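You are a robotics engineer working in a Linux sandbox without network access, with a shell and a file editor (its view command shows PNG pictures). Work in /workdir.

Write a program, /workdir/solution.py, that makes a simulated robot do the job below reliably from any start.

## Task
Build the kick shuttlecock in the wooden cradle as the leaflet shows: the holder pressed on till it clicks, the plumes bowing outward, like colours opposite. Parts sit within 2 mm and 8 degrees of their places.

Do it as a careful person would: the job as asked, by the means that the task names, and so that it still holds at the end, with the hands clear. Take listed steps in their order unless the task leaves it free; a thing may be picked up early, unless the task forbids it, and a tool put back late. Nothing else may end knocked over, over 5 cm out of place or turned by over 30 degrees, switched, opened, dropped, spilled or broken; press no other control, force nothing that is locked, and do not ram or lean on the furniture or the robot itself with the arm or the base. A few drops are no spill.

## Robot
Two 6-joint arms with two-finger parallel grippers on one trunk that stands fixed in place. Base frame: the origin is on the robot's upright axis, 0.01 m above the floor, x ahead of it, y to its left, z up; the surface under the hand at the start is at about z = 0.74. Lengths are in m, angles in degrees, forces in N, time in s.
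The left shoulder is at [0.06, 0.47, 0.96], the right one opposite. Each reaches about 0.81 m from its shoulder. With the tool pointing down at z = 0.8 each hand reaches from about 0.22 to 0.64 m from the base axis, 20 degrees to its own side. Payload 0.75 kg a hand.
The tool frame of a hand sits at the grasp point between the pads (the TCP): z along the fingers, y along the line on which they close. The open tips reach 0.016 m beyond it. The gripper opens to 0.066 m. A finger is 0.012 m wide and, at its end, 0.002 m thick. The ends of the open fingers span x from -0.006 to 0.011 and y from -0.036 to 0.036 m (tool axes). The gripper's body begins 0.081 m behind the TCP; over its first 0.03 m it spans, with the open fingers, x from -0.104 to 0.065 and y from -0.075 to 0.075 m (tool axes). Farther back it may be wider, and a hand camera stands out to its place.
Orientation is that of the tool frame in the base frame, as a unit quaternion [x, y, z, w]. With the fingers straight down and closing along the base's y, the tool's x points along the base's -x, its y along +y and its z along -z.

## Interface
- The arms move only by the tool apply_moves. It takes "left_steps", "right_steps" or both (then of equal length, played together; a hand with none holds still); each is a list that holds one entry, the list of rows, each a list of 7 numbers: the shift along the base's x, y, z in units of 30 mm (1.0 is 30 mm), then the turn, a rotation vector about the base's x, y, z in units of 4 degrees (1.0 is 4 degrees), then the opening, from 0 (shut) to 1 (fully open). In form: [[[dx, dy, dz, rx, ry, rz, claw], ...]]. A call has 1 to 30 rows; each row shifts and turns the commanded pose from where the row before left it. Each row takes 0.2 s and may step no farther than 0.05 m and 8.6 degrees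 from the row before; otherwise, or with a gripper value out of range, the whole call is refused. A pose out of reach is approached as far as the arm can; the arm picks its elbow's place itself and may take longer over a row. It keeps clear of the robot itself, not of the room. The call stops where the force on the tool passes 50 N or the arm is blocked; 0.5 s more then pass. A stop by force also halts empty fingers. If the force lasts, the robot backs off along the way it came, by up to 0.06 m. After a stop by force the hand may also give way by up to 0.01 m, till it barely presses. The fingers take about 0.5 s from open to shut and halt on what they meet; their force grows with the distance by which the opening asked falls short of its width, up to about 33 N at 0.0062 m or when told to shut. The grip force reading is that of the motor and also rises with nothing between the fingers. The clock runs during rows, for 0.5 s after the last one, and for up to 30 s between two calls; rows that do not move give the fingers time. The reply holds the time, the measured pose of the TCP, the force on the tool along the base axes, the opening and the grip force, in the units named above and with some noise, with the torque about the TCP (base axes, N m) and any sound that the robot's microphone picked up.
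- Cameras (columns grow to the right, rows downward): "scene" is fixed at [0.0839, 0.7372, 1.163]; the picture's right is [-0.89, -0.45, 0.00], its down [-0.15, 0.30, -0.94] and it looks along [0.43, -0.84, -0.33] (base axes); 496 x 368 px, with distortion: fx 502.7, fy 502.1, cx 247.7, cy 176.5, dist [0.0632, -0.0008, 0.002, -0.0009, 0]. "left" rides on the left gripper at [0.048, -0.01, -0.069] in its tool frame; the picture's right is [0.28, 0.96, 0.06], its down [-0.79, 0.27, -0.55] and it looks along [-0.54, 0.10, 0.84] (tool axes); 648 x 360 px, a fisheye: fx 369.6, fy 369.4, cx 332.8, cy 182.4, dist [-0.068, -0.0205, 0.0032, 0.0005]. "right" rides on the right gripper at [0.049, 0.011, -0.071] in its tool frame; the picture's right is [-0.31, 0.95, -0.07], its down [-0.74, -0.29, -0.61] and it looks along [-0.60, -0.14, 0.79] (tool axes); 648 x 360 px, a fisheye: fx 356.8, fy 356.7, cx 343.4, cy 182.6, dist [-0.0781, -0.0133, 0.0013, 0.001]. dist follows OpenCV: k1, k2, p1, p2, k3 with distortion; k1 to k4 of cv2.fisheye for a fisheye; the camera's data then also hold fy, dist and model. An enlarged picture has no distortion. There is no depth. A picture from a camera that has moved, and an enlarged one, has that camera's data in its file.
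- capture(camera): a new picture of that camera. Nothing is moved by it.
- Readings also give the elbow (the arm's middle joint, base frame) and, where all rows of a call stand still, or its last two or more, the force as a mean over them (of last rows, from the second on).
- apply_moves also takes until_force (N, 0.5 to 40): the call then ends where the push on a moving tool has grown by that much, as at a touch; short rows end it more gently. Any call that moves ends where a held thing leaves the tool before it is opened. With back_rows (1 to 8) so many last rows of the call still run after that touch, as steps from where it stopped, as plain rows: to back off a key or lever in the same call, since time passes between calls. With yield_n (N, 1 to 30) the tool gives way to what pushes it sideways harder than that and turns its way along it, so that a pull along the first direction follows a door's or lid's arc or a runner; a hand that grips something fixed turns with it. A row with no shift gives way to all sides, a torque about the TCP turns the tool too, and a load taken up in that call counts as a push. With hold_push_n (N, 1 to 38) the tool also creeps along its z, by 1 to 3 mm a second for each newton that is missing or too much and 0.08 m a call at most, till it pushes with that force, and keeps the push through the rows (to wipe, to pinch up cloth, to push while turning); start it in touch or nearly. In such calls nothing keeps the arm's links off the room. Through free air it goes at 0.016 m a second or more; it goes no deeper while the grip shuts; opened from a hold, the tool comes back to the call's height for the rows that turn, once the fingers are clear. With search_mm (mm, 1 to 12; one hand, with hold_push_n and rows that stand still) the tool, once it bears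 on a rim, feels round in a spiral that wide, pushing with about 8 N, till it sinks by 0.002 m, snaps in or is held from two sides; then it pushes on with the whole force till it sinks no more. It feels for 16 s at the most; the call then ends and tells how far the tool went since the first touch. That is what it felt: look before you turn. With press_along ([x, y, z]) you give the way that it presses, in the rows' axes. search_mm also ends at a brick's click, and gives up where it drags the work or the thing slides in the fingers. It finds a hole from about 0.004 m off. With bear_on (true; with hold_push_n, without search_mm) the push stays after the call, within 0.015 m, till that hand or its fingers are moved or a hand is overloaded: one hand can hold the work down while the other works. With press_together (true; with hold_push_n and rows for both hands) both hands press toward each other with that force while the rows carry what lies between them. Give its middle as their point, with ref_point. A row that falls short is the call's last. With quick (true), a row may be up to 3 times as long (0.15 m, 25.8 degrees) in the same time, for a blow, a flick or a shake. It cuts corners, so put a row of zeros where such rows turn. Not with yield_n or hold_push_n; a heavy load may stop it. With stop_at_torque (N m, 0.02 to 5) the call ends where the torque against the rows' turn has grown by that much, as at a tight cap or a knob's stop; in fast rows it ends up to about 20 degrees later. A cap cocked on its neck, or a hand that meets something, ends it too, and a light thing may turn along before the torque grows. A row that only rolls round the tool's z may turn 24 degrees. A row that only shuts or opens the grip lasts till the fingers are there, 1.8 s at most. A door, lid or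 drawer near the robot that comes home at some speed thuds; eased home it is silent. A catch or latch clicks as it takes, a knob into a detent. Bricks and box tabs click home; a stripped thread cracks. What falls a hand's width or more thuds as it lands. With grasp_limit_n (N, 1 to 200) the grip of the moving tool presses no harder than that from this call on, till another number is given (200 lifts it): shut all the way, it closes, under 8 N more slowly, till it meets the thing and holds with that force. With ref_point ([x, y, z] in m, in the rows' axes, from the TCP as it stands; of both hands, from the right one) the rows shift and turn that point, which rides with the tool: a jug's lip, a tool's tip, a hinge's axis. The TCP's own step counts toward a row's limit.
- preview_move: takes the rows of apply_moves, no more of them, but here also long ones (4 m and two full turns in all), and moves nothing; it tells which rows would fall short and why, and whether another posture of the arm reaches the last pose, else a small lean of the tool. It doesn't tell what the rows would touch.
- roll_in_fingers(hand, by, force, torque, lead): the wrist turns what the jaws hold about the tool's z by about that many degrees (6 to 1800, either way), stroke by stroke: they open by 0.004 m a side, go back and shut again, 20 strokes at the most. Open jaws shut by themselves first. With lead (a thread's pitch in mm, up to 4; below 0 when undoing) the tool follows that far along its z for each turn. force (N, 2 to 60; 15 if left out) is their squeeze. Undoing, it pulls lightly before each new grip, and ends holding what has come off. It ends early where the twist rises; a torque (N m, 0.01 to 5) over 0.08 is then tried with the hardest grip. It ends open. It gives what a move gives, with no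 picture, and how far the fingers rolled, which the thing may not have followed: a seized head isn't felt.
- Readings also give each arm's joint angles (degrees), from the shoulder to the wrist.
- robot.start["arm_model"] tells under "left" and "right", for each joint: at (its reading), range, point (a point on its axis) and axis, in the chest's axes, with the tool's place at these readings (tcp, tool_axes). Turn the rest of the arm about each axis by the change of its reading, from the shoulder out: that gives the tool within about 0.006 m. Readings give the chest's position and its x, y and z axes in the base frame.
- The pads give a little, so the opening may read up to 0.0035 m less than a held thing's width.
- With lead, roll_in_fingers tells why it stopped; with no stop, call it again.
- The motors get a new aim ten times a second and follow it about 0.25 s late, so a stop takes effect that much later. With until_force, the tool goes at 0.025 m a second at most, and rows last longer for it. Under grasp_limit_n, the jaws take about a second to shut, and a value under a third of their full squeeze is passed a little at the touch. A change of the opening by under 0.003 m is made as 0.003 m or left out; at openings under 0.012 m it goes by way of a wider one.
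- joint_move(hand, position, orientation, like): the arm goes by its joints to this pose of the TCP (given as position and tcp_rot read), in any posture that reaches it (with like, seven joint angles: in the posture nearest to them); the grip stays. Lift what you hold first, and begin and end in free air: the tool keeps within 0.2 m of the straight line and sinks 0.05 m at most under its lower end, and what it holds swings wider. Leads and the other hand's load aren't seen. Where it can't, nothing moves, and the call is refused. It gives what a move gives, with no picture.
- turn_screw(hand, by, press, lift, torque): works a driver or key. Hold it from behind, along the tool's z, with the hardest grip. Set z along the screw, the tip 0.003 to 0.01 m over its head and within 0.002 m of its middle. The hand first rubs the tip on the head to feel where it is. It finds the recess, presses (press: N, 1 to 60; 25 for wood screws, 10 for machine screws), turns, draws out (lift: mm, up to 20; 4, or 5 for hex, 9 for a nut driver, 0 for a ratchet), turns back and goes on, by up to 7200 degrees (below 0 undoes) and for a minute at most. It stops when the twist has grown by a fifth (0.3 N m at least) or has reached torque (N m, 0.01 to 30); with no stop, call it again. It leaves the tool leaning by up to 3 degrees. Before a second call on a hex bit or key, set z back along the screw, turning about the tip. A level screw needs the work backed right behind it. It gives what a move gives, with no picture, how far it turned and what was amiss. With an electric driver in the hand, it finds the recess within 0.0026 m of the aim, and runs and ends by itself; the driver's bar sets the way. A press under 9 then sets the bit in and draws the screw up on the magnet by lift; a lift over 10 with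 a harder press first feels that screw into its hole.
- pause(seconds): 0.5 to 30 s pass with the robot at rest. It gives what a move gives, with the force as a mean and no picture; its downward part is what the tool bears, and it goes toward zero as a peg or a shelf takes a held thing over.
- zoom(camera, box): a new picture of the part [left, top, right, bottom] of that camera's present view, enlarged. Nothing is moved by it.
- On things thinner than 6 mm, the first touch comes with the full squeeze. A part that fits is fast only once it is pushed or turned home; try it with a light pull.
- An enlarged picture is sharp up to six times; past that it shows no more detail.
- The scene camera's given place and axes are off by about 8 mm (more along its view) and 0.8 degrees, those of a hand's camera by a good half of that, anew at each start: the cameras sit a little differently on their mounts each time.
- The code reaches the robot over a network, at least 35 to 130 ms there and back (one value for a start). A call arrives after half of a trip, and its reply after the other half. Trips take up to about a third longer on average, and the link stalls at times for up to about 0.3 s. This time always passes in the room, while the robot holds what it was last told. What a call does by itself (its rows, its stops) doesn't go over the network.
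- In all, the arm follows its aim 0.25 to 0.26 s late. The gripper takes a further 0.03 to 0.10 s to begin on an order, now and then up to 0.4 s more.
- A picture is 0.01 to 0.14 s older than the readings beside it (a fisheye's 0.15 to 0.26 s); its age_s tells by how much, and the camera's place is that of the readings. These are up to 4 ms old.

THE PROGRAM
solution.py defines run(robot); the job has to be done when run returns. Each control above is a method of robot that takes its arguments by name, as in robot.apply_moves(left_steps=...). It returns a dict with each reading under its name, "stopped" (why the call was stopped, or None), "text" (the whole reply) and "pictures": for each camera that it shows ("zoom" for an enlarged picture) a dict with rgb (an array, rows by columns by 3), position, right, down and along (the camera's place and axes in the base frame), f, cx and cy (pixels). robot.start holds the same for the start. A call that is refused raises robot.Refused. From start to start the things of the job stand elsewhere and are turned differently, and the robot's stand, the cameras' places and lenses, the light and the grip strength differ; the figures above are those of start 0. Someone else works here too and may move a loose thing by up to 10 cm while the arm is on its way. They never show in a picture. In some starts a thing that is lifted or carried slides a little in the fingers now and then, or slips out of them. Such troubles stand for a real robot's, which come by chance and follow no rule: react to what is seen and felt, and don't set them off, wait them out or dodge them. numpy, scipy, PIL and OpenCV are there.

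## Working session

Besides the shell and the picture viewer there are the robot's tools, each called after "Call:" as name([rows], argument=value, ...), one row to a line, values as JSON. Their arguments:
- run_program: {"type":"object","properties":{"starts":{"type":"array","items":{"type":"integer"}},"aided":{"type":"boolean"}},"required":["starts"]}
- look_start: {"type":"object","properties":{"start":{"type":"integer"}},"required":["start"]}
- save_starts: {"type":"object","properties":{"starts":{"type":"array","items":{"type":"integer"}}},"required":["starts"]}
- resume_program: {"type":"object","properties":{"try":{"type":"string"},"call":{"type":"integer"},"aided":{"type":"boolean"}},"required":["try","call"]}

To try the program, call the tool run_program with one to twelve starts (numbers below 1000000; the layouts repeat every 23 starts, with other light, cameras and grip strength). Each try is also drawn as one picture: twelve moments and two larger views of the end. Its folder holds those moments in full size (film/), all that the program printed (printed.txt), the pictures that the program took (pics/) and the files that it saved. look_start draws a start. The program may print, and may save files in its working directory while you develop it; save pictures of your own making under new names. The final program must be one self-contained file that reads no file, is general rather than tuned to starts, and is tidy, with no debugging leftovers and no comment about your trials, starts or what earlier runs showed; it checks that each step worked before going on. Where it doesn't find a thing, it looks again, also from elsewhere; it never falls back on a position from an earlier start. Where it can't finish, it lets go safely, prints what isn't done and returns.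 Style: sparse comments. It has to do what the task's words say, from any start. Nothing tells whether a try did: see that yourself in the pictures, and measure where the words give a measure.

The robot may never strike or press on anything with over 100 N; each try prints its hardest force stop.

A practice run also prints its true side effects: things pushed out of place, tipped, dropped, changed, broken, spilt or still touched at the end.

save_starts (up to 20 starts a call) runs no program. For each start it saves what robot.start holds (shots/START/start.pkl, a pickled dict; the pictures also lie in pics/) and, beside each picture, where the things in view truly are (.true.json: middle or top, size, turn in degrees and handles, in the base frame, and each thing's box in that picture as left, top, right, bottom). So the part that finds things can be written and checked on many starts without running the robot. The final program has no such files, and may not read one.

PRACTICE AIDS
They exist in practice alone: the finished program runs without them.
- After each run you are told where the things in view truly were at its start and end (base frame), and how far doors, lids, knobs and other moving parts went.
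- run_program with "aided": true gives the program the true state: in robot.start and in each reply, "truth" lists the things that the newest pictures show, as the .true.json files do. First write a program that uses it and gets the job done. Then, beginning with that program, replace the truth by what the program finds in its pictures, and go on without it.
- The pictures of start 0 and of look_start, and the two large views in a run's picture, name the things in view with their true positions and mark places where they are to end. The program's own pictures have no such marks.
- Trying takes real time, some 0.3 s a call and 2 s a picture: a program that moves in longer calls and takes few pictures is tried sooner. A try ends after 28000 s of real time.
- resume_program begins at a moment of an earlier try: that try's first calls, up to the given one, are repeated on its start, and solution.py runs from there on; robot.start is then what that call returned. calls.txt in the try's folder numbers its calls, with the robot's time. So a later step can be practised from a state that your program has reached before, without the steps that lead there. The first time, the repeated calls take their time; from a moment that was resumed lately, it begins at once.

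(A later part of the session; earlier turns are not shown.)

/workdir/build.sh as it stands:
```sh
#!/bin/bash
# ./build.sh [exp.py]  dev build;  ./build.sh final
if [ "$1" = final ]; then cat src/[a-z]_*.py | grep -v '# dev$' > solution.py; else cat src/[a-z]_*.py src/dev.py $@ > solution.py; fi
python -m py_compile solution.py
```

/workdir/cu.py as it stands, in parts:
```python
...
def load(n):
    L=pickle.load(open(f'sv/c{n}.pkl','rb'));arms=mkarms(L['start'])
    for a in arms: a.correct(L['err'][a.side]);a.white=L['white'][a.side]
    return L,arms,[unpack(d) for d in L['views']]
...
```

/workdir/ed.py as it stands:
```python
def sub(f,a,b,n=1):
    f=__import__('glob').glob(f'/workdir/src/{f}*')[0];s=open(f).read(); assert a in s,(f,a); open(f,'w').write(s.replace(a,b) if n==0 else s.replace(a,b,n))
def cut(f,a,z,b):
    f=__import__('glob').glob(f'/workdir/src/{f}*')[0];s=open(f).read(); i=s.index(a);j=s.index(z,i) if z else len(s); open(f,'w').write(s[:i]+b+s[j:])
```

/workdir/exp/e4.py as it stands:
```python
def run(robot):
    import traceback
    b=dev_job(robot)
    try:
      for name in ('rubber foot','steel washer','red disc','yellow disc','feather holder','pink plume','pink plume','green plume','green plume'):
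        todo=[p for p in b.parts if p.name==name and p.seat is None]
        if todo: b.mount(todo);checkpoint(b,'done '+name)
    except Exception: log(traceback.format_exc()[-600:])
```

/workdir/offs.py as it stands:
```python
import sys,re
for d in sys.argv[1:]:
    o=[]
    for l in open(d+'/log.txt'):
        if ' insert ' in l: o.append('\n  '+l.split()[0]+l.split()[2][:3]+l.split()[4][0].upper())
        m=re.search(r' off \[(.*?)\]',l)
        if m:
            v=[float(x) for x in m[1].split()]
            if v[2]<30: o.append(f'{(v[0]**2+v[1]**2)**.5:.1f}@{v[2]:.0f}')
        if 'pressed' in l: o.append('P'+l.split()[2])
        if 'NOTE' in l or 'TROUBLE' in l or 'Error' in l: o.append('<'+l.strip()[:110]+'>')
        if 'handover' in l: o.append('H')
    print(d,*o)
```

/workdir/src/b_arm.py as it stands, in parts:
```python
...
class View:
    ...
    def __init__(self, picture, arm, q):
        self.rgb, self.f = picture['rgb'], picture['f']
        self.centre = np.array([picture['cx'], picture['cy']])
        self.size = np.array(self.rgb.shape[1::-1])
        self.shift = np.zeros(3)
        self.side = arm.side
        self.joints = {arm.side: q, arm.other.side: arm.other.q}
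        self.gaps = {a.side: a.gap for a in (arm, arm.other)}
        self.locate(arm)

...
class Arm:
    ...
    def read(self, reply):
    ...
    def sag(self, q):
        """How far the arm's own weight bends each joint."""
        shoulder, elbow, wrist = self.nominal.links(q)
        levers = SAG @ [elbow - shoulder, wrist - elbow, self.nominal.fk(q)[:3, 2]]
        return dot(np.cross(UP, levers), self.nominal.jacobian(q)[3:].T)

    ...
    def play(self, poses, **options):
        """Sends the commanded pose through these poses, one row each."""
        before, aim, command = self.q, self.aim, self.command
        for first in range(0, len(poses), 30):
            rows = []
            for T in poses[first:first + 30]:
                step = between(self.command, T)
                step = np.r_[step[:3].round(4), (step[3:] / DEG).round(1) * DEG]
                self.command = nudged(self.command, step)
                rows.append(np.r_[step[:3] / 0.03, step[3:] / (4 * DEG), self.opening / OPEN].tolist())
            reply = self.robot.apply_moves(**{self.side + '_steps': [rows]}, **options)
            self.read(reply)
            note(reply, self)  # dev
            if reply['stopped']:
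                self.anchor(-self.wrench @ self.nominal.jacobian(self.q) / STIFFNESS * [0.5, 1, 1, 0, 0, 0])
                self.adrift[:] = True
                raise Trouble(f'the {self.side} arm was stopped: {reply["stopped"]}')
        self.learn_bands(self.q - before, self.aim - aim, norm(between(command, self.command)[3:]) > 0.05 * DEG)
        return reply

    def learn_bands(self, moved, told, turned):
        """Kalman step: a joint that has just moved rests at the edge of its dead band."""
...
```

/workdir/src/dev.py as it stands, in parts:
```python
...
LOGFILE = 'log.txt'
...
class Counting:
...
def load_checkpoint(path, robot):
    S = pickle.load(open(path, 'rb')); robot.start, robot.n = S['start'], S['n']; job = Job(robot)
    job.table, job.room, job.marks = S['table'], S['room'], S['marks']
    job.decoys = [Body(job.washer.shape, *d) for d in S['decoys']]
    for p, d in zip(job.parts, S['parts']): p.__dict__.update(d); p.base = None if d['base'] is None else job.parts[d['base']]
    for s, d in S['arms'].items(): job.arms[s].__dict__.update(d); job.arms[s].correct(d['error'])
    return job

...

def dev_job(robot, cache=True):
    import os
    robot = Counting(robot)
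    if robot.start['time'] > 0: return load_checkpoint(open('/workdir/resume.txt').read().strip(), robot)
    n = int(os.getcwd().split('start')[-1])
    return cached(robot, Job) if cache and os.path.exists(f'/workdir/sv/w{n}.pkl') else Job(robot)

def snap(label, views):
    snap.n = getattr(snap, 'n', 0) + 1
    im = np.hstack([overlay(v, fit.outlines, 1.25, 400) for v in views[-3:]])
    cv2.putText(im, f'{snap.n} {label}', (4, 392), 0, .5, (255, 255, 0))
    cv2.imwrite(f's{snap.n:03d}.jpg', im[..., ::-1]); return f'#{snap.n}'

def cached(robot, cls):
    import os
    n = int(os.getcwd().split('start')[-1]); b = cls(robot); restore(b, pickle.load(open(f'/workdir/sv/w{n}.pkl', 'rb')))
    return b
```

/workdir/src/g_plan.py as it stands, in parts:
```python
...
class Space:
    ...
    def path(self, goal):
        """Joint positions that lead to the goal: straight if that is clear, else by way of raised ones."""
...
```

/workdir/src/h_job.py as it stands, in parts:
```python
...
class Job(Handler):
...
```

Call:
run_program(starts=[1,2,8,15])

```text
start 1: the program ran to its end; ended at 99 s after 65 calls; force stops 0; side effects: kick foot is still touched; picture: runs/032_start1/film.png
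truly, at the start (base frame, m): rubber foot middle [0.278, -0.188, 0.763], turned -87.0 degrees; steel washer middle [0.432, -0.006, 0.768], turned -91.0 degrees; red disc middle [0.363, 0.007, 0.769], turned -102.0 degrees; yellow disc middle [0.501, -0.018, 0.769], turned 68.0 degrees; pink plume middle [0.46, 0.074, 0.754], turned 66.0 degrees; green plume middle [0.496, -0.153, 0.763], turned 50.0 degrees; pink plume middle [0.339, -0.101, 0.754], turned -174.0 degrees; green plume middle [0.576, -0.126, 0.753], turned 94.0 degrees; feather holder middle [0.272, -0.021, 0.763], turned 48.0 degrees; feather block middle [0.43, -0.223, 0.761], turned -111.0 degrees; peg board middle [0.438, -0.007, 0.762], turned -100.0 degrees; tension disc middle [0.516, 0.15, 0.77], turned 55.0 degrees; tension buffer middle [0.574, 0.108, 0.764], turned 55.0 degrees; tension disc middle [0.554, 0.203, 0.77], turned 55.0 degrees; thread guide middle [0.636, 0.064, 0.789], turned 55.0 degrees; parts board middle [0.597, 0.132, 0.763], turned -125.0 degrees
truly, at the end (base frame, m): rubber foot middle [0.444, -0.095, 0.774], turned -83.0 degrees; steel washer middle [0.432, -0.006, 0.768], turned -91.0 degrees; red disc middle [0.363, 0.007, 0.769], turned -102.0 degrees; yellow disc middle [0.501, -0.018, 0.769], turned 68.0 degrees; pink plume middle [0.46, 0.074, 0.754], turned 66.0 degrees; green plume middle [0.496, -0.153, 0.763], turned 50.0 degrees; pink plume middle [0.339, -0.101, 0.754], turned -174.0 degrees; green plume middle [0.576, -0.126, 0.753], turned 94.0 degrees; feather holder middle [0.272, -0.021, 0.763], turned 48.0 degrees; peg board middle [0.438, -0.007, 0.762], turned -100.0 degrees; feather block middle [0.43, -0.223, 0.761], turned -111.0 degrees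; tension buffer middle [0.574, 0.108, 0.764], turned 55.0 degrees; thread guide middle [0.636, 0.064, 0.789], turned 55.0 degrees; tension disc middle [0.516, 0.15, 0.77], turned 55.0 degrees; parts board middle [0.597, 0.132, 0.763], turned -125.0 degrees; brass pillar middle [0.612, 0.161, 0.773], turned 55.0 degrees

start 2: the program ran to its end; ended at 396 s after 254 calls; force stops 0; side effects: kick feather is still touched; picture: runs/032_start2/film.png
truly, at the start (base frame, m): rubber foot middle [0.503, 0.018, 0.762], turned -94.0 degrees; steel washer middle [0.465, 0.093, 0.768], turned 125.0 degrees; red disc middle [0.398, 0.092, 0.768], turned 106.0 degrees; yellow disc middle [0.533, 0.095, 0.768], turned 99.0 degrees; pink plume middle [0.586, -0.189, 0.755], turned 61.0 degrees; green plume middle [0.265, -0.129, 0.755], turned 133.0 degrees; pink plume middle [0.34, 0.03, 0.755], turned -150.0 degrees; green plume middle [0.49, -0.072, 0.755], turned 81.0 degrees; feather holder middle [0.3, 0.106, 0.762], turned 52.0 degrees; feather block middle [0.398, -0.156, 0.76], turned -98.0 degrees; peg board middle [0.471, 0.093, 0.761], turned -89.0 degrees; tension disc middle [0.567, 0.215, 0.769], turned 95.0 degrees; tension disc middle [0.562, 0.276, 0.769], turned 95.0 degrees; tension buffer middle [0.634, 0.221, 0.764], turned 95.0 degrees; brass pillar middle [0.629, 0.282, 0.773], turned 95.0 degrees; parts board middle [0.636, 0.252, 0.762], turned -85.0 degrees
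truly, at the end (base frame, m): rubber foot middle [0.438, -0.015, 0.774], turned -142.0 degrees; steel washer middle [0.438, -0.015, 0.772], turned 126.0 degrees; red disc middle [0.438, -0.015, 0.774], turned 85.0 degrees; yellow disc middle [0.437, -0.015, 0.776], turned 77.0 degrees; pink plume middle [0.586, -0.189, 0.755], turned 61.0 degrees; green plume middle [0.265, -0.129, 0.755], turned 133.0 degrees; pink plume middle [0.425, 0.029, 0.886], turned 96.0 degrees; green plume middle [0.49, -0.072, 0.755], turned 81.0 degrees; feather holder middle [0.438, -0.015, 0.79], turned -7.0 degrees; feather block middle [0.398, -0.156, 0.76], turned -98.0 degrees; peg board middle [0.472, 0.093, 0.761], turned -89.0 degrees; tension disc middle [0.567, 0.215, 0.769], turned 95.0 degrees; tension disc middle [0.562, 0.276, 0.769], turned 95.0 degrees; tension buffer middle [0.634, 0.221, 0.764], turned 95.0 degrees; parts board middle [0.636, 0.252, 0.762], turned -85.0 degrees; brass pillar middle [0.629, 0.282, 0.773], turned 95.0 degrees

start 8: the program ran to its end; ended at 452 s after 311 calls; force stops 0; side effects: none; picture: runs/032_start8/film.png
truly, at the start (base frame, m): rubber foot middle [0.406, 0.32, 0.759], turned 67.0 degrees; steel washer middle [0.428, 0.228, 0.765], turned -50.0 degrees; red disc middle [0.494, 0.254, 0.766], turned 96.0 degrees; yellow disc middle [0.36, 0.202, 0.766], turned 117.0 degrees; pink plume middle [0.484, -0.082, 0.739], turned 75.0 degrees; green plume middle [0.322, -0.049, 0.747], turned 172.0 degrees; pink plume middle [0.631, 0.135, 0.751], turned 129.0 degrees; green plume middle [0.59, 0.089, 0.751], turned -77.0 degrees; feather holder middle [0.319, 0.085, 0.759], turned -37.0 degrees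; feather block middle [0.508, 0.007, 0.776], turned -91.0 degrees; peg board middle [0.432, 0.23, 0.758], turned -69.0 degrees; tension disc middle [0.61, 0.373, 0.765], turned 126.0 degrees; folded red t-shirt middle [0.593, -0.279, 0.777], turned -90.0 degrees; tension disc middle [0.646, 0.323, 0.765], turned 126.0 degrees; folded red t-shirt middle [0.596, -0.275, 0.756], turned -93.0 degrees; brass pillar middle [0.664, 0.412, 0.769], turned 126.0 degrees
truly, at the end (base frame, m): rubber foot middle [0.5, 0.122, 0.771], turned -38.0 degrees; steel washer middle [0.501, 0.123, 0.769], turned -92.0 degrees; red disc middle [0.501, 0.122, 0.771], turned 16.0 degrees; yellow disc middle [0.501, 0.122, 0.774], turned -19.0 degrees; pink plume middle [0.484, -0.082, 0.739], turned 75.0 degrees; green plume middle [0.322, -0.049, 0.747], turned 172.0 degrees; pink plume middle [0.631, 0.135, 0.751], turned 129.0 degrees; green plume middle [0.59, 0.089, 0.751], turned -77.0 degrees; feather holder middle [0.5, 0.122, 0.788], turned -92.0 degrees; tension disc middle [0.646, 0.323, 0.765], turned 126.0 degrees; tension disc middle [0.61, 0.373, 0.765], turned 126.0 degrees; tension buffer middle [0.7, 0.362, 0.76], turned 126.0 degrees; feather block middle [0.508, 0.007, 0.776], turned -91.0 degrees; peg board middle [0.434, 0.229, 0.758], turned -69.0 degrees; parts board middle [0.686, 0.39, 0.758], turned -54.0 degrees; brass pillar middle [0.664, 0.412, 0.769], turned 126.0 degrees

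start 15: the program ran to its end; ended at 188 s after 129 calls; force stops 0; side effects: none; picture: runs/032_start15/film.png
truly, at the start (base frame, m): rubber foot middle [0.322, -0.198, 0.764], turned 1.0 degrees; steel washer middle [0.483, -0.12, 0.771], turned 88.0 degrees; red disc middle [0.557, -0.106, 0.771], turned 92.0 degrees; yellow disc middle [0.408, -0.135, 0.771], turned -94.0 degrees; pink plume middle [0.39, 0.005, 0.755], turned 94.0 degrees; green plume middle [0.312, -0.33, 0.755], turned -49.0 degrees; pink plume middle [0.588, -0.199, 0.755], turned -140.0 degrees; green plume middle [0.589, -0.407, 0.755], turned -101.0 degrees; feather holder middle [0.532, -0.052, 0.764], turned -162.0 degrees; tension disc middle [0.554, 0.034, 0.771], turned 70.0 degrees; tension disc middle [0.576, 0.095, 0.771], turned 70.0 degrees; peg board middle [0.489, -0.119, 0.763], turned -79.0 degrees; feather block middle [0.492, -0.312, 0.762], turned -78.0 degrees; tension buffer middle [0.621, 0.009, 0.765], turned 70.0 degrees; brass pillar middle [0.644, 0.071, 0.773], turned 70.0 degrees; parts board middle [0.637, 0.038, 0.763], turned -110.0 degrees
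truly, at the end (base frame, m): rubber foot middle [0.464, -0.226, 0.777], turned -46.0 degrees; steel washer middle [0.465, -0.226, 0.789], turned -1.0 degrees; red disc middle [0.557, -0.106, 0.771], turned 92.0 degrees; yellow disc middle [0.408, -0.135, 0.771], turned -94.0 degrees; pink plume middle [0.39, 0.005, 0.755], turned 94.0 degrees; green plume middle [0.312, -0.33, 0.755], turned -49.0 degrees; pink plume middle [0.588, -0.199, 0.755], turned -140.0 degrees; green plume middle [0.589, -0.407, 0.755], turned -101.0 degrees; feather holder middle [0.532, -0.052, 0.764], turned -162.0 degrees; feather block middle [0.492, -0.312, 0.762], turned -78.0 degrees; peg board middle [0.489, -0.119, 0.763], turned -79.0 degrees; tension disc middle [0.554, 0.034, 0.771], turned 70.0 degrees; tension buffer middle [0.621, 0.009, 0.765], turned 70.0 degrees; thread guide middle [0.693, -0.018, 0.79], turned 70.0 degrees; parts board middle [0.637, 0.038, 0.763], turned -110.0 degrees; tension disc middle [0.576, 0.095, 0.771], turned 70.0 degrees
```

```bash
cd /workdir; python offs.py runs/032_start*; for n in 1 2 8 15; do echo == $n; grep -vE "^ +(File|~|b\.|self\.|raise|return|if )" runs/032_start$n/log.txt | tail -10 | cut -c1-130; done
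```

```text
runs/032_start1 
  [38]rubR 2.4@12 2.6@12 0.7@5 0.3@5 0.4@3 0.6@3 P22 0.3@1 P32 0.1@1 P42 0.2@1
runs/032_start15 
  [35]rubR 1.4@11 1.5@14 1.6@11 1.3@5 0.1@5 1.6@2 P22 0.3@1 P32 1.5@-1 1.2@0 
  [162]steR 3.6@25 3.6@25 0.1@20 1.4@16 0.9@15
runs/032_start2 
  [34]rubL 0.7@10 0.7@11 0.4@6 1.2@2 P22 1.3@-0 0.6@1 
  [116]steL 1.4@23 1.5@23 0.4@18 1.3@14 0.1@11 0.2@1 
  [193]redL 0.6@22 0.4@21 0.2@16 0.3@10 1.0@0 
  [279]yelL 0.4@21 0.5@21 0.1@13 0.4@8 0.1@0 
  [379]feaL 0.7@15 0.6@15 0.4@11 0.5@7 0.4@6 <[481]   NOTE 335.5 None snap> P16 0.8@-1 0.5@0
runs/032_start8 
  [41]rubL 0.3@13 0.3@14 0.5@7 1.4@2 P22 0.6@0 0.5@1 
  [126]steL 0.6@29 0.7@29 0.5@20 1.8@17 0.6@25 0.7@25 0.4@19 0.7@16 0.6@16 0.9@23 0.9@23 0.2@20 0.4@15 0.1@14 0.5@1 
  [273]redL 0.6@22 0.7@22 0.3@17 0.5@9 0.3@0 
  [360]yelL 0.7@19 0.7@19 0.1@14 0.5@10 0.9@10 0.6@17 0.3@17 0.1@16 2.0@10 1.0@19 1.1@19 0.1@14 0.2@8 0.6@0 
  [508]feaL 0.8@17 0.7@17 0.3@11 0.2@7 <[591]   NOTE 428.1 None snap> P16 0.1@-0 0.2@-0
== 1
[89]     off [-0.25  0.1   1.35  0.39  2.11 -0.44] [-4.3 -4.9  3.8] [ 1.66  0.84 15.31]
[95]   pressed 32 [-5.  -4.6 29. ] [446.1  -88.42 786.34]
[101]   refit rubber foot 0.836 1 [-0.2  0.3  0.4  0.   0.1  0.4] #14
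[101]     off [-0.1   0.05  1.3   0.42  2.17 -0.39] [1.8 1.5 2.3] [ 1.74  1.14 11.75]
[108]   pressed 42 [-4.2 -4.  38.2] [446.09 -88.44 786.32]
[115]   refit rubber foot 0.856 1 [-0.2  0.3  0.3 -0.   0.1  0.5] #15
[115]     off [-0.14  0.08  1.32  0.44  2.26 -0.37] [ 0.  -0.7  2.3] [ 1.67  1.1  11.83]
[115] Traceback (most recent call last):
<run_path>.Trouble: the rubber foot does not go home

== 2
[545]   close pink plume 0.58 [ 2.37  1.15 -2.36  1.46 -0.62  0.12] #63
[554]   refit pink plume 0.523 45 [-0.  0.  0.] #64
[554]   hold 1.7 [-1.75  0.48  6.3  -9.01 -7.8   5.74] pinch [ 4.21 13.53 48.5 ]
[554]   direct or taken 0.202 2.065
[554] CHECKPOINT 249 held pink plume
[578]   refit pink plume 0.231 45 [-2.3 -1.5 -1.1 -2.3 -1.2  1.3] #65
[578] .py", line 1573, in insert
    new_view(apply(goal(entry), arm.mount[:3, 3]))
<run_path>.Lost: the pink plume is not where it was

== 8
[628]   refit feather holder 0.729 1 [ 0.4 -0.5 -0.5 -1.  -0.6 -0.1] #76
[628]     off [ 0.23  0.07 -0.32  0.13  0.14 -0.11]
[628] placed feather holder [ 0.23  0.07 -0.32  0.13  0.14 -0.11]
[628] CHECKPOINT 306 done feather holder
[629]   direct [0.32 1.67]
[629] pick pink plume left 2.3 [18.84  0.   93.42] [ 0.38 -0.38 -0.84] [  23.24   59.16   55.19   24.12   35.63 -102.21]
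[637]   close pink plume 0.167 [ 1.12  0.63  0.36 -1.68 -1.68  0.51] #77
[637] Traceback (most recent call last):
<run_path>.Lost: the pink plume is not where it was

== 15
[196]     off [-0.08 -0.09 20.43 -0.58  1.1   0.16] [-1.2 -0.4 -0.1] [-0.39 -0.69  2.8 ]
[200]   refit steel washer 0.726 2 [-1.1  1.9  1.   0.4  0.3  0.1] #25
[200]     off [ 1.17  0.83 16.15 -4.52 21.26  0.24] [1.  0.8 1. ] [-0.22 -0.83  1.77]
[204]   refit steel washer 0.735 4 [-1.1  1.7  0.8  0.3  0.2 -0. ] #26
[204]     off [ 0.66  0.57 14.94 -7.12 31.76  0.02] [0.3 1.2 3.4] [-0.34 -0.83  1.64]
[213]   refit steel washer 0.072 1 [-1.2  2.1  1.  -0.1  0.2 -0. ] #27
[214] Traceback (most recent call last):
    miss = self.measure(part, base, seat, 2 * MM)[0]
<run_path>.Lost: the steel washer is not where it was
```

```bash
cd /workdir; cat > row.py <<'E'
import cv2,numpy as np,sys
tiles=[]
for f in sys.argv[2:]:
    im=cv2.imread(f if '.' in f else 'runs/%s_start%s/s%03d.jpg'%(*f.split(':')[:2],int(f.split(':')[2])))
    if im.shape[0]!=400: k=400/max(im.shape[:2]);im=cv2.warpAffine(im,np.array([[k,0,0],[0,k,0]]),(400,400))
    tiles+=np.split(im,im.shape[1]//400,axis=1)
c=int(sys.argv[1])
while len(tiles)%c: tiles.append(tiles[0]*0)
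cv2.imwrite('/tmp/m.png',np.vstack([np.hstack(tiles[i:i+c]) for i in range(0,len(tiles),c)]))
E
grep -E "refit rubber" runs/031_start2/log.txt | tail -1; python row.py 4 032:8:77 032:2:64 032:2:65 032:1:15 031:2:$(grep -E "refit rubber" runs/031_start2/log.txt | tail -1 | sed 's/.*#//')
```

```text
[128]   refit rubber foot 0.831 1 [ 0.8 -0.7 -1.1 -0.   0.3  1.7] #17
```

View /tmp/m.png

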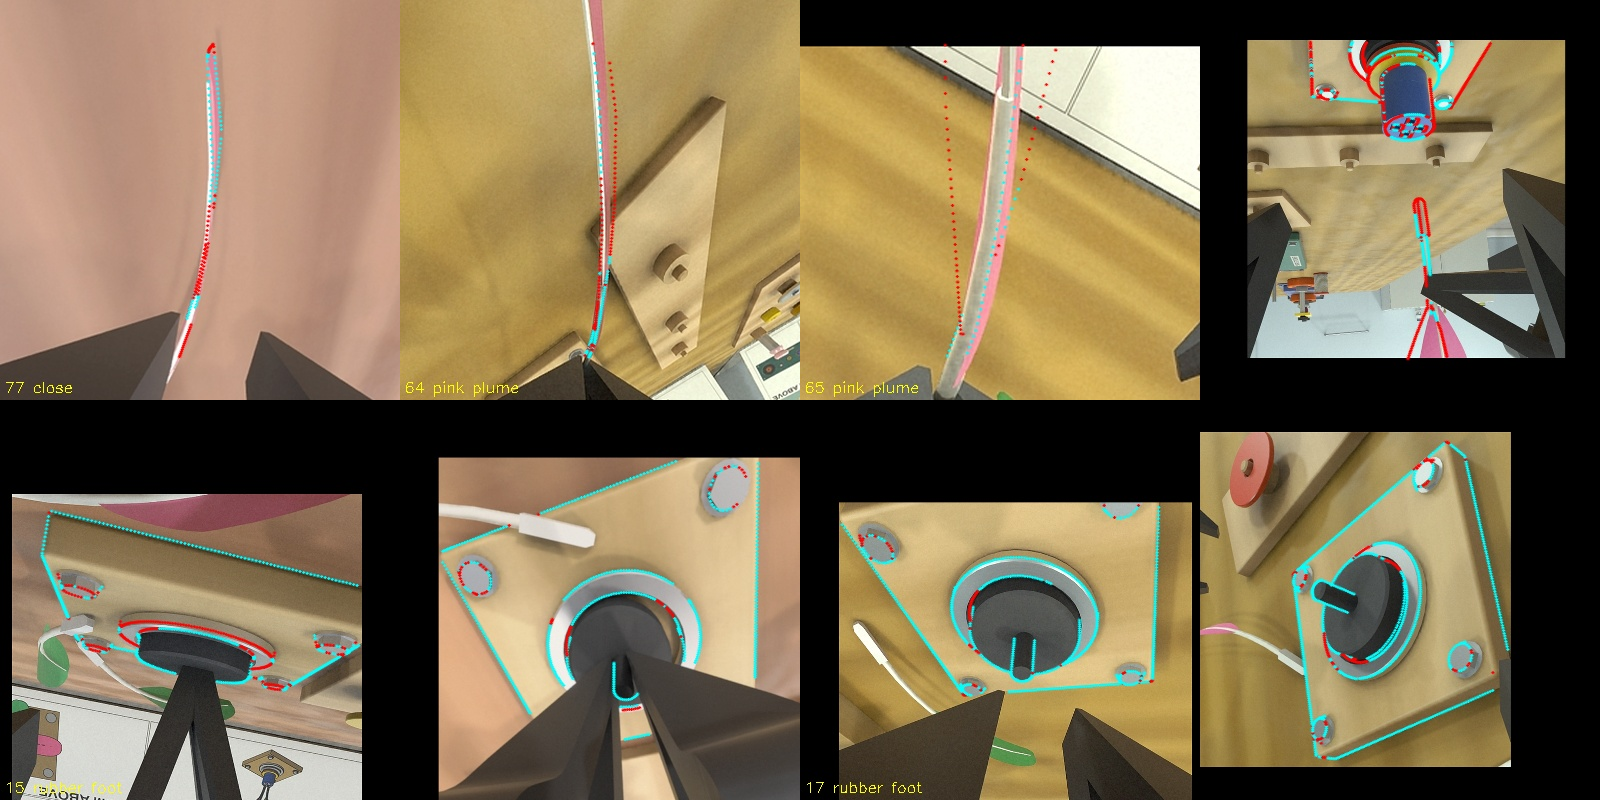

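```bash
cd /workdir; echo /workdir/runs/031_start14/ck401.pkl > resume.txt; python - <<'E'
from ed import *
sub('dev',"""    snap.n = getattr(snap, 'n', 0) + 1
""","""    snap.n = getattr(snap, 'n', 0) + 1
    if LOGFILE == 'log.txt':
        pickle.dump(dict(views=[{k: x for k, x in v.__dict__.items() if k not in ('image', 'clear', 'rgb')} for v in views], before=snap.before,
                         parts=[dict(T=p.T, hand=p.hand, seat=p.seat) for p in snap.job.parts]), open(f's{snap.n:03d}.pkl', 'wb'))
""")
sub('b_',"""        self.shift = np.zeros(3)
""","""        self.shift = np.zeros(3)
        self.number = new_picture()  # dev
""")
sub('b_',"""        self.learn_bands(self.q - before""","""        record(self, before, aim, len(poses))  # dev
        self.learn_bands(self.q - before""")
cut('dev',"def dev_job(","def snap(","""def dev_job(robot, cache=True):
    import os
    robot = Counting(robot)
    n = int(os.getcwd().split('start')[-1].split('_')[0])
    if robot.start['time'] > 0: snap.job = load_checkpoint(open('/workdir/resume.txt').read().strip(), robot)
    else: snap.job = cached(robot, Job) if cache and os.path.exists(f'/workdir/sv/w{n}.pkl') else Job(robot)
    return snap.job

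def new_picture():
    new_picture.n = getattr(new_picture, 'n', -1) + 1
    if hasattr(snap, 'job'): snap.before = [p.T for p in snap.job.parts]
    return new_picture.n

def record(arm, before, aim, rows):
    import sys
    with open('moves.pkl', 'ab') as f:
        pickle.dump(dict(side=arm.side, q0=before, q=arm.q, aim0=aim, aim=arm.aim, band=arm.band, doubt=np.diag(arm.doubt), sag=arm.sag(arm.q), rows=rows,
                         wrench=arm.wrench, kind=sys._getframe(2).f_code.co_name, n=arm.robot.n), f)

""")
E
./build.sh exp/e4.py
```

```text
(no output)
```

Call:
resume_program(try="031_start14", call=401)

```text
start 14: the program ran to its end; ended at 738 s after 76 calls; force stops 0; side effects: kick feather is still touched; picture: runs/033_start14/film.png
truly, at the start (base frame, m): rubber foot middle [0.362, 0.102, 0.769], turned -118.0 degrees; steel washer middle [0.542, 0.052, 0.775], turned -82.0 degrees; red disc middle [0.47, 0.059, 0.776], turned 93.0 degrees; yellow disc middle [0.613, 0.042, 0.776], turned 73.0 degrees; pink plume middle [0.647, -0.213, 0.759], turned 109.0 degrees; green plume middle [0.425, -0.074, 0.759], turned -41.0 degrees; pink plume middle [0.434, -0.249, 0.759], turned 47.0 degrees; green plume middle [0.655, -0.1, 0.759], turned 86.0 degrees; feather holder middle [0.284, -0.216, 0.769], turned -138.0 degrees; feather block middle [0.501, -0.21, 0.767], turned -94.0 degrees; peg board middle [0.547, 0.051, 0.768], turned -97.0 degrees; tension disc middle [0.534, 0.179, 0.777], turned 70.0 degrees; tension disc middle [0.556, 0.241, 0.777], turned 70.0 degrees; tension buffer middle [0.601, 0.155, 0.77], turned 70.0 degrees; folded red t-shirt middle [0.558, -0.485, 0.787], turned -93.0 degrees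; folded red t-shirt middle [0.561, -0.481, 0.766], turned -95.0 degrees
truly, at the end (base frame, m): rubber foot middle [0.484, -0.08, 0.781], turned -165.0 degrees; steel washer middle [0.485, -0.08, 0.779], turned -142.0 degrees; red disc middle [0.484, -0.08, 0.781], turned 115.0 degrees; yellow disc middle [0.485, -0.08, 0.784], turned 72.0 degrees; pink plume middle [0.355, -0.12, 0.902], turned 114.0 degrees; green plume middle [0.425, -0.074, 0.759], turned -41.0 degrees; pink plume middle [0.486, -0.049, 0.859], turned 86.0 degrees; green plume middle [0.655, -0.1, 0.759], turned 86.0 degrees; feather holder middle [0.484, -0.08, 0.798], turned -4.0 degrees; feather block middle [0.496, -0.205, 0.767], turned -92.0 degrees; peg board middle [0.546, 0.055, 0.768], turned -97.0 degrees; tension disc middle [0.534, 0.179, 0.777], turned 70.0 degrees; tension buffer middle [0.601, 0.155, 0.77], turned 70.0 degrees; thread guide middle [0.674, 0.129, 0.795], turned 70.0 degrees; parts board middle [0.617, 0.184, 0.769], turned -110.0 degrees; folded red t-shirt middle [0.558, -0.485, 0.787], turned -93.0 degrees
```

```bash
cd /workdir; cut -c1-140 runs/033_start14/log.txt | grep -vE "^ +(File|~|b\.|self\.|raise|return|if )"; awk '{if ($5!="None") {if (p) printf "%s:%s/%.1f ", substr($2,1,1), $4, $5-p; p=$5} else printf "z:%s ", $4}' runs/033_start14/times.txt
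```

```text
[755]   direct [1.02 0.33]
[755]   direct or taken 0.169 3.538
[755] CHECKPOINT 401 held pink plume
[787]   refit pink plume 0.545 45 [ 0.9  0.5 -0.3  0.5  0.1  0.4] #1
[787]     off [  1.15 -18.44  35.06   3.47  -1.04   1.08] [-6.2 -3.7  2.7] [ 2.45  0.1  47.47]
[787] insert pink plume right [  30.79   37.49   85.07   73.09   45.66 -103.11] [ 72.07  52.06  74.88 -91.79  51.03 -15.67]
[803]   refit pink plume 0.806 1 [ 0.6  0.2 -0.8  0.2  0.8  0.2] #2
[803]     off [-0.24  0.76 21.05  0.49 -0.66 -2.42] [ 2.8 -0.3 -3. ] [ 2.28 -0.32 47.46]
[803]   path left 18 4.0 [20. 20.]
[825]   refit pink plume 0.784 1 [ 0.6  0.2 -0.8 -0.   0.5 -0.7  0.2  0.6  0.3] #3
[825]     off [ 0.04  0.65 21.06  0.17 -1.05 -2.75] [ 2.8 -0.3 -3. ] [ 2.34 -0.15 47.49]
[830]   refit pink plume 0.79 1 [ 0.6  0.2 -0.9 -0.   0.5 -0.7  0.2  0.5  0.3] #4
[830]     off [-0.45  0.12 16.49 -0.38  0.07 -0.52] [ 2.   2.  -1.2] [ 2.42 -0.07 47.62]
[836]   refit pink plume 0.788 1 [-0.1  0.5 -0.8  0.1  0.4  0.2] #5
[836]     off [-0.26 -0.65 10.17  1.51 -0.09 -2.1 ] [-5.2 -2.2  2.1] [ 0.28  0.24 47.72]
[853]   refit pink plume 0.81 1 [-0.1  0.5 -1.   0.4  0.8  0.5] #6
[853]     off [ 0.03  0.55 -0.07  4.41  0.32 -1.42]
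[853] placed pink plume [ 0.03  0.55 -0.07  4.41  0.32 -1.42]
[853] CHECKPOINT 428 done pink plume
[854]   direct [8.2  0.52]
[855] pick pink plume right 6.728 [ 2.39  0.   47.74] [ 0.2   0.69 -0.7 ] [  9.52  59.34  59.04  54.3   54.07 -55.92]
[863]   close pink plume 0.668 [  3.98   4.87  -6.64 -11.01 -12.91  -4.21] #7
[867]   close pink plume 0.536 [  4.14   4.17  -6.26 -10.55 -12.5   -4.02] #8
[870]   close pink plume 0.437 [  3.95   3.56  -5.66 -10.2  -11.89  -3.77] #9
[876]   close pink plume 0.395 [ 2.27  1.88 -3.35 -8.04 -8.72 -2.56] #10
[884]   refit pink plume 0.639 1 [ 0.  0. -0.] #11
[884]   hold 3.0 [  0.51   2.54  -4.43 -10.23   1.8    7.3 ] pinch [ 4.44 -1.07 50.26]
[884]   direct or taken inf 5.096
[884] handover 0.61 [ 42.53  35.24 109.52 115.89  58.72  26.23] [45.15 30.58 87.09 56.6  57.05 83.04] [ 0.33 -0.01  0.88] [ 0.   -0.   10.94
[898]   refit pink plume 0.611 1 [ 0. -0.  0.] #12
[898]   hold 2.7 [ 0.33 -0.58  1.63  4.98 -1.76 -2.84] pinch [ 4.79 -0.84 49.74]
[904]   close pink plume 0.79 [-0.07  2.36  2.58 -0.44 -0.18  0.46] #13
[908]   close pink plume 0.795 [ 0.4   3.17  3.96 -0.81 -0.03  0.35] #14
[911]   close pink plume 0.779 [ 0.61  3.09  4.23 -0.87 -0.06  0.39] #15
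[917]   close pink plume 0.764 [ 0.6   3.08  4.29 -0.92 -0.09  0.51] #16
[927]   refit pink plume 0.582 45 [-0. -0. -0.] #17
[927]   hold 3.0 [ 0.47  0.18 -0.77  3.65 -3.81  0.33] pinch [-1.33 -0.63 11.21]
[927]   direct or taken inf 3.097
[927] handover 0.613 [  49.78   44.36   72.28   60.99   39.81 -124.07] [ 27.45  30.7   96.71  61.43  70.38 -18.71] [ 0.39 -0.08  0.88] [ 2.3
[949]   refit pink plume 0.32 45 [-0.  0. -0.] #18
[949] s(part).held[taken.argmin()])
<run_path>.Lost: the pink plume is not where it was

a:6.3/6.8 a:3.1/3.6 z:0.9 z:1.0 a:12.2/15.5 a:1.1/1.0 z:0.9 z:0.9 a:5.7/7.7 a:5.5/6.6 a:5.9/6.6 a:1.7/2.0 z:1.3 z:1.0 a:1.6/2.3 a:0.8/1.0 z:1.1 z:1.0 a:2.5/1.7 z:1.5 z:1.6 a:9.0/2.2 a:2.6/1.4 a:2.3/3.5 z:1.3 z:1.5 a:3.8/8.4 a:1.7/3.4 a:1.7/3.4 z:1.3 a:1.7/3.5 a:0.5/1.0 z:1.5 a:0.9/1.8 z:1.8 a:0.7/1.2 a:0.8/1.0 a:0.9/1.1 a:0.9/1.0 a:0.8/1.0 z:1.2 a:1.4/1.9 a:0.7/1.0 a:0.5/1.0 a:0.8/1.1 a:1.0/1.4 a:2.7/2.8 z:1.0 a:1.6/2.0 a:6.4/6.8 a:3.8/4.0 z:1.2 a:5.0/5.9 z:1.1 a:2.4/2.8 a:0.8/1.0 z:1.0 a:1.7/1.8 z:1.0 a:1.1/1.3 a:1.0/1.0 a:0.9/1.0 a:1.0/1.1 a:0.9/1.0 z:1.1 a:1.0/1.2 a:1.6/1.4 a:1.3/1.5 a:2.8/3.4 z:1.1 a:7.5/8.9 a:0.7/0.8 a:5.6/6.8 a:5.0/5.8 z:1.0 
```

```bash
cd /workdir; ls runs/033_start14/film | tr '\n' ' '; grep -n -E "^4(31|47) " runs/033_start14/times.txt; python row.py 4 033:14:7 033:14:8 033:14:10 033:14:11 033:14:17 033:14:18 $(ls runs/033_start14/film/* | tail -3 | head -2)
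```

```text
00_0s.png 01_22s.png 02_69s.png 03_95s.png 04_125s.png 05_162s.png 06_230s.png 07_285s.png 08_360s.png 09_452s.png 10_639s.png 11_738s.png 30:431 apply_moves 860.3 1.7 658.0 19.2
46:447 apply_moves 878.5 0.8 674.6 19.8Traceback (most recent call last):
  File "/workdir/row.py", line 9, in <module>
    cv2.imwrite('/tmp/m.png',np.vstack([np.hstack(tiles[i:i+c]) for i in range(0,len(tiles),c)]))
                             ~~~~~~~~~^^^^^^^^^^^^^^^^^^^^^^^^^^^^^^^^^^^^^^^^^^^^^^^^^^^^^^^^^^
    return _nx.concatenate(arrs, 0, dtype=dtype, casting=casting)
           ~~~~~~~~~~~~~~~^^^^^^^^^^^^^^^^^^^^^^^^^^^^^^^^^^^^^^^
ValueError: all the input array dimensions except for the concatenation axis must match exactly, but along dimension 1, the array at index 0 has size 1600 and the array at index 1 has size 2080
```

View /tmp/m.png

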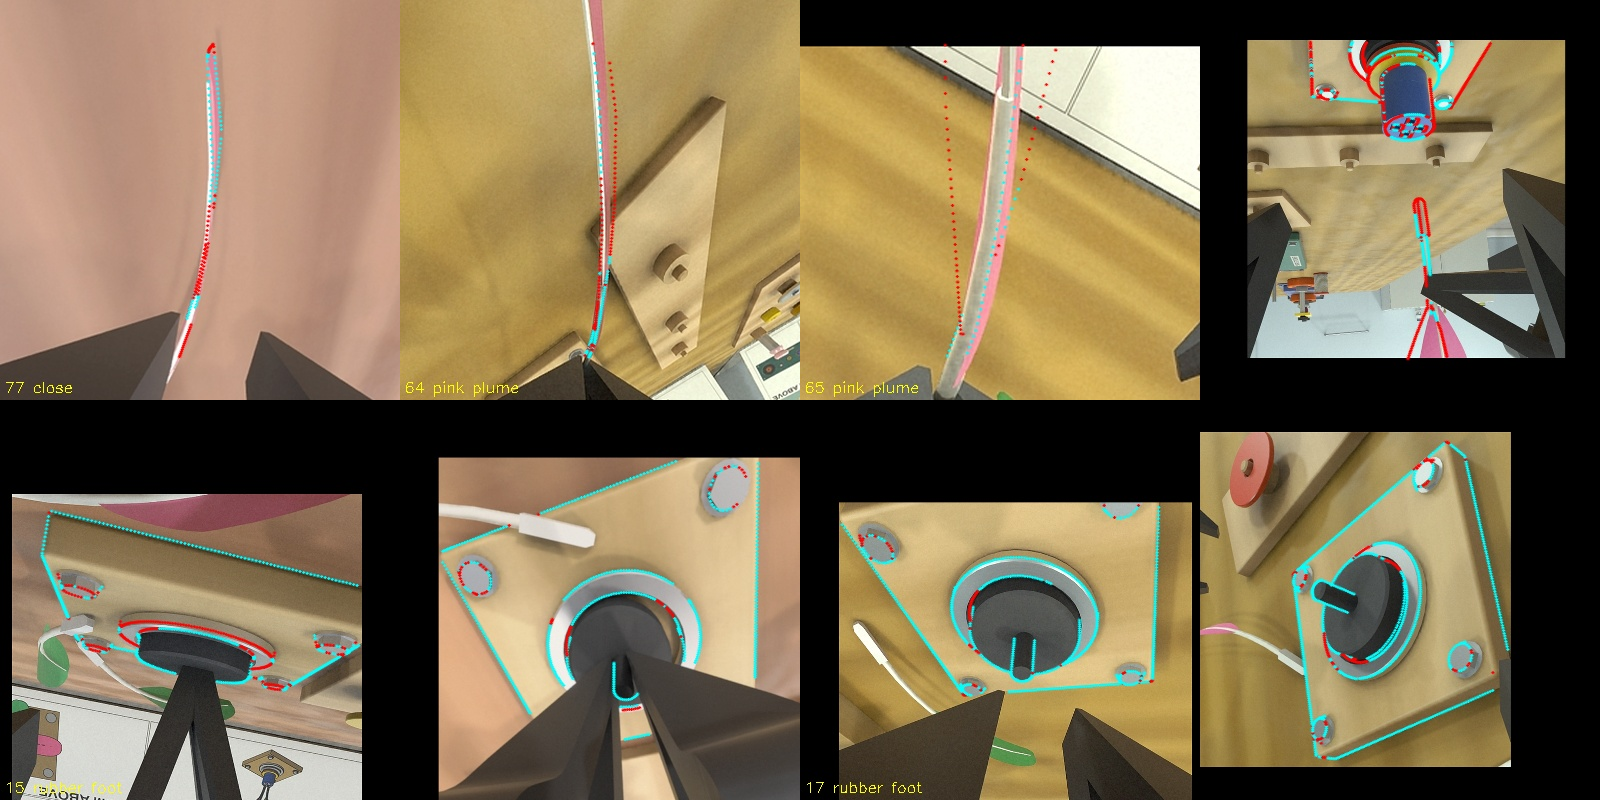

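```bash
cd /workdir; sed -i 's/if im.shape\[0\]!=400:/if im.shape[0]!=400 or im.shape[1]%400:/' row.py; rm /tmp/m.png; python row.py 4 033:14:7 033:14:8 033:14:10 033:14:11 033:14:17 033:14:18 runs/033_start14/film/1[01]_*.png
python - <<'E'
import pickle,numpy as np
np.set_printoptions(precision=1,suppress=True,linewidth=200)
f=open('/workdir/runs/033_start14/moves.pkl','rb')
while True:
    try: m=pickle.load(f)
    except EOFError: break
    if 420<m['n']<450: print(m['n'],m['side'][0],m['kind'],m['wrench'][:3],np.degrees(m['aim']+m['sag']-m['q']))
E
```

```text
421 r creep [-5.2 -2.2  2.1] [-0.3  0.6 -0.5 -0.3  0.1 -0.2]
424 r glide [0.7 1.  2.6] [-0.3  0.7  0.6  0.6  0.  -0.7]
425 r grip [0.8 0.8 2. ] [-0.3  0.6  0.5 -0.1  0.1 -0.4]
426 r glide [ 6.1  2.9 -3. ] [-0.4 -0.9  0.5 -0.1  0.3 -0.4]
430 l follow [ 5.7 -1.3  3.3] [-0.3 -0.3  0.1 -0.2  0.  -0.5]
431 r follow [-7.2 -1.   3. ] [-0.1  0.6 -0.2 -0.1  0.   0.2]
433 r glide [ 8.   1.  -3.5] [ 0.2 -1.   0.4 -0.1 -0.   0.1]
434 r creep [-1.2 -0.3  1.7] [-0.1  0.4  0.  -0.2 -0.   0.2]
436 r glide [-8.2 -2.8  1.9] [ 0.3  0.7 -0.7 -0.7  0.1  0.9]
438 r creep [-7.4 -2.4  2.4] [ 0.3  0.8 -0.7 -0.7  0.1  0.9]
439 r creep [-7.1 -1.2  2.4] [-0.   0.7 -0.5 -0.6  0.1  0.7]
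440 r creep [-2.8 -1.   1.2] [ 0.2  0.1 -0.2 -0.9  0.2  0.8]
441 r creep [-0.9  0.7  1.1] [ 0.2  0.  -0.2 -0.9  0.2  0.8]
442 r creep [0.8 0.2 0.7] [ 0.2 -0.2 -0.  -0.9  0.2  0.7]
444 r glide [-8.2 -1.7  2.5] [-0.3  0.8 -0.7 -0.2  0.5  0.2]
445 r creep [-2.   0.   1.3] [-0.4  0.6 -0.2  0.1  0.3 -0.2]
446 r creep [-2.3 -0.7  0.6] [-0.4  0.6 -0.1  0.2  0.3 -0.3]
447 r creep [-2.9 -0.5  2.3] [-0.   0.6 -0.1  0.   0.2  0.2]
448 r grip [-5.9 -0.3  2. ] [-0.   0.6 -0.1 -0.   0.1  0.2]
449 r glide [ 6.6  0.8 -3.6] [ 0.  -1.2  0.6 -0.3 -0.1  0.2]
```

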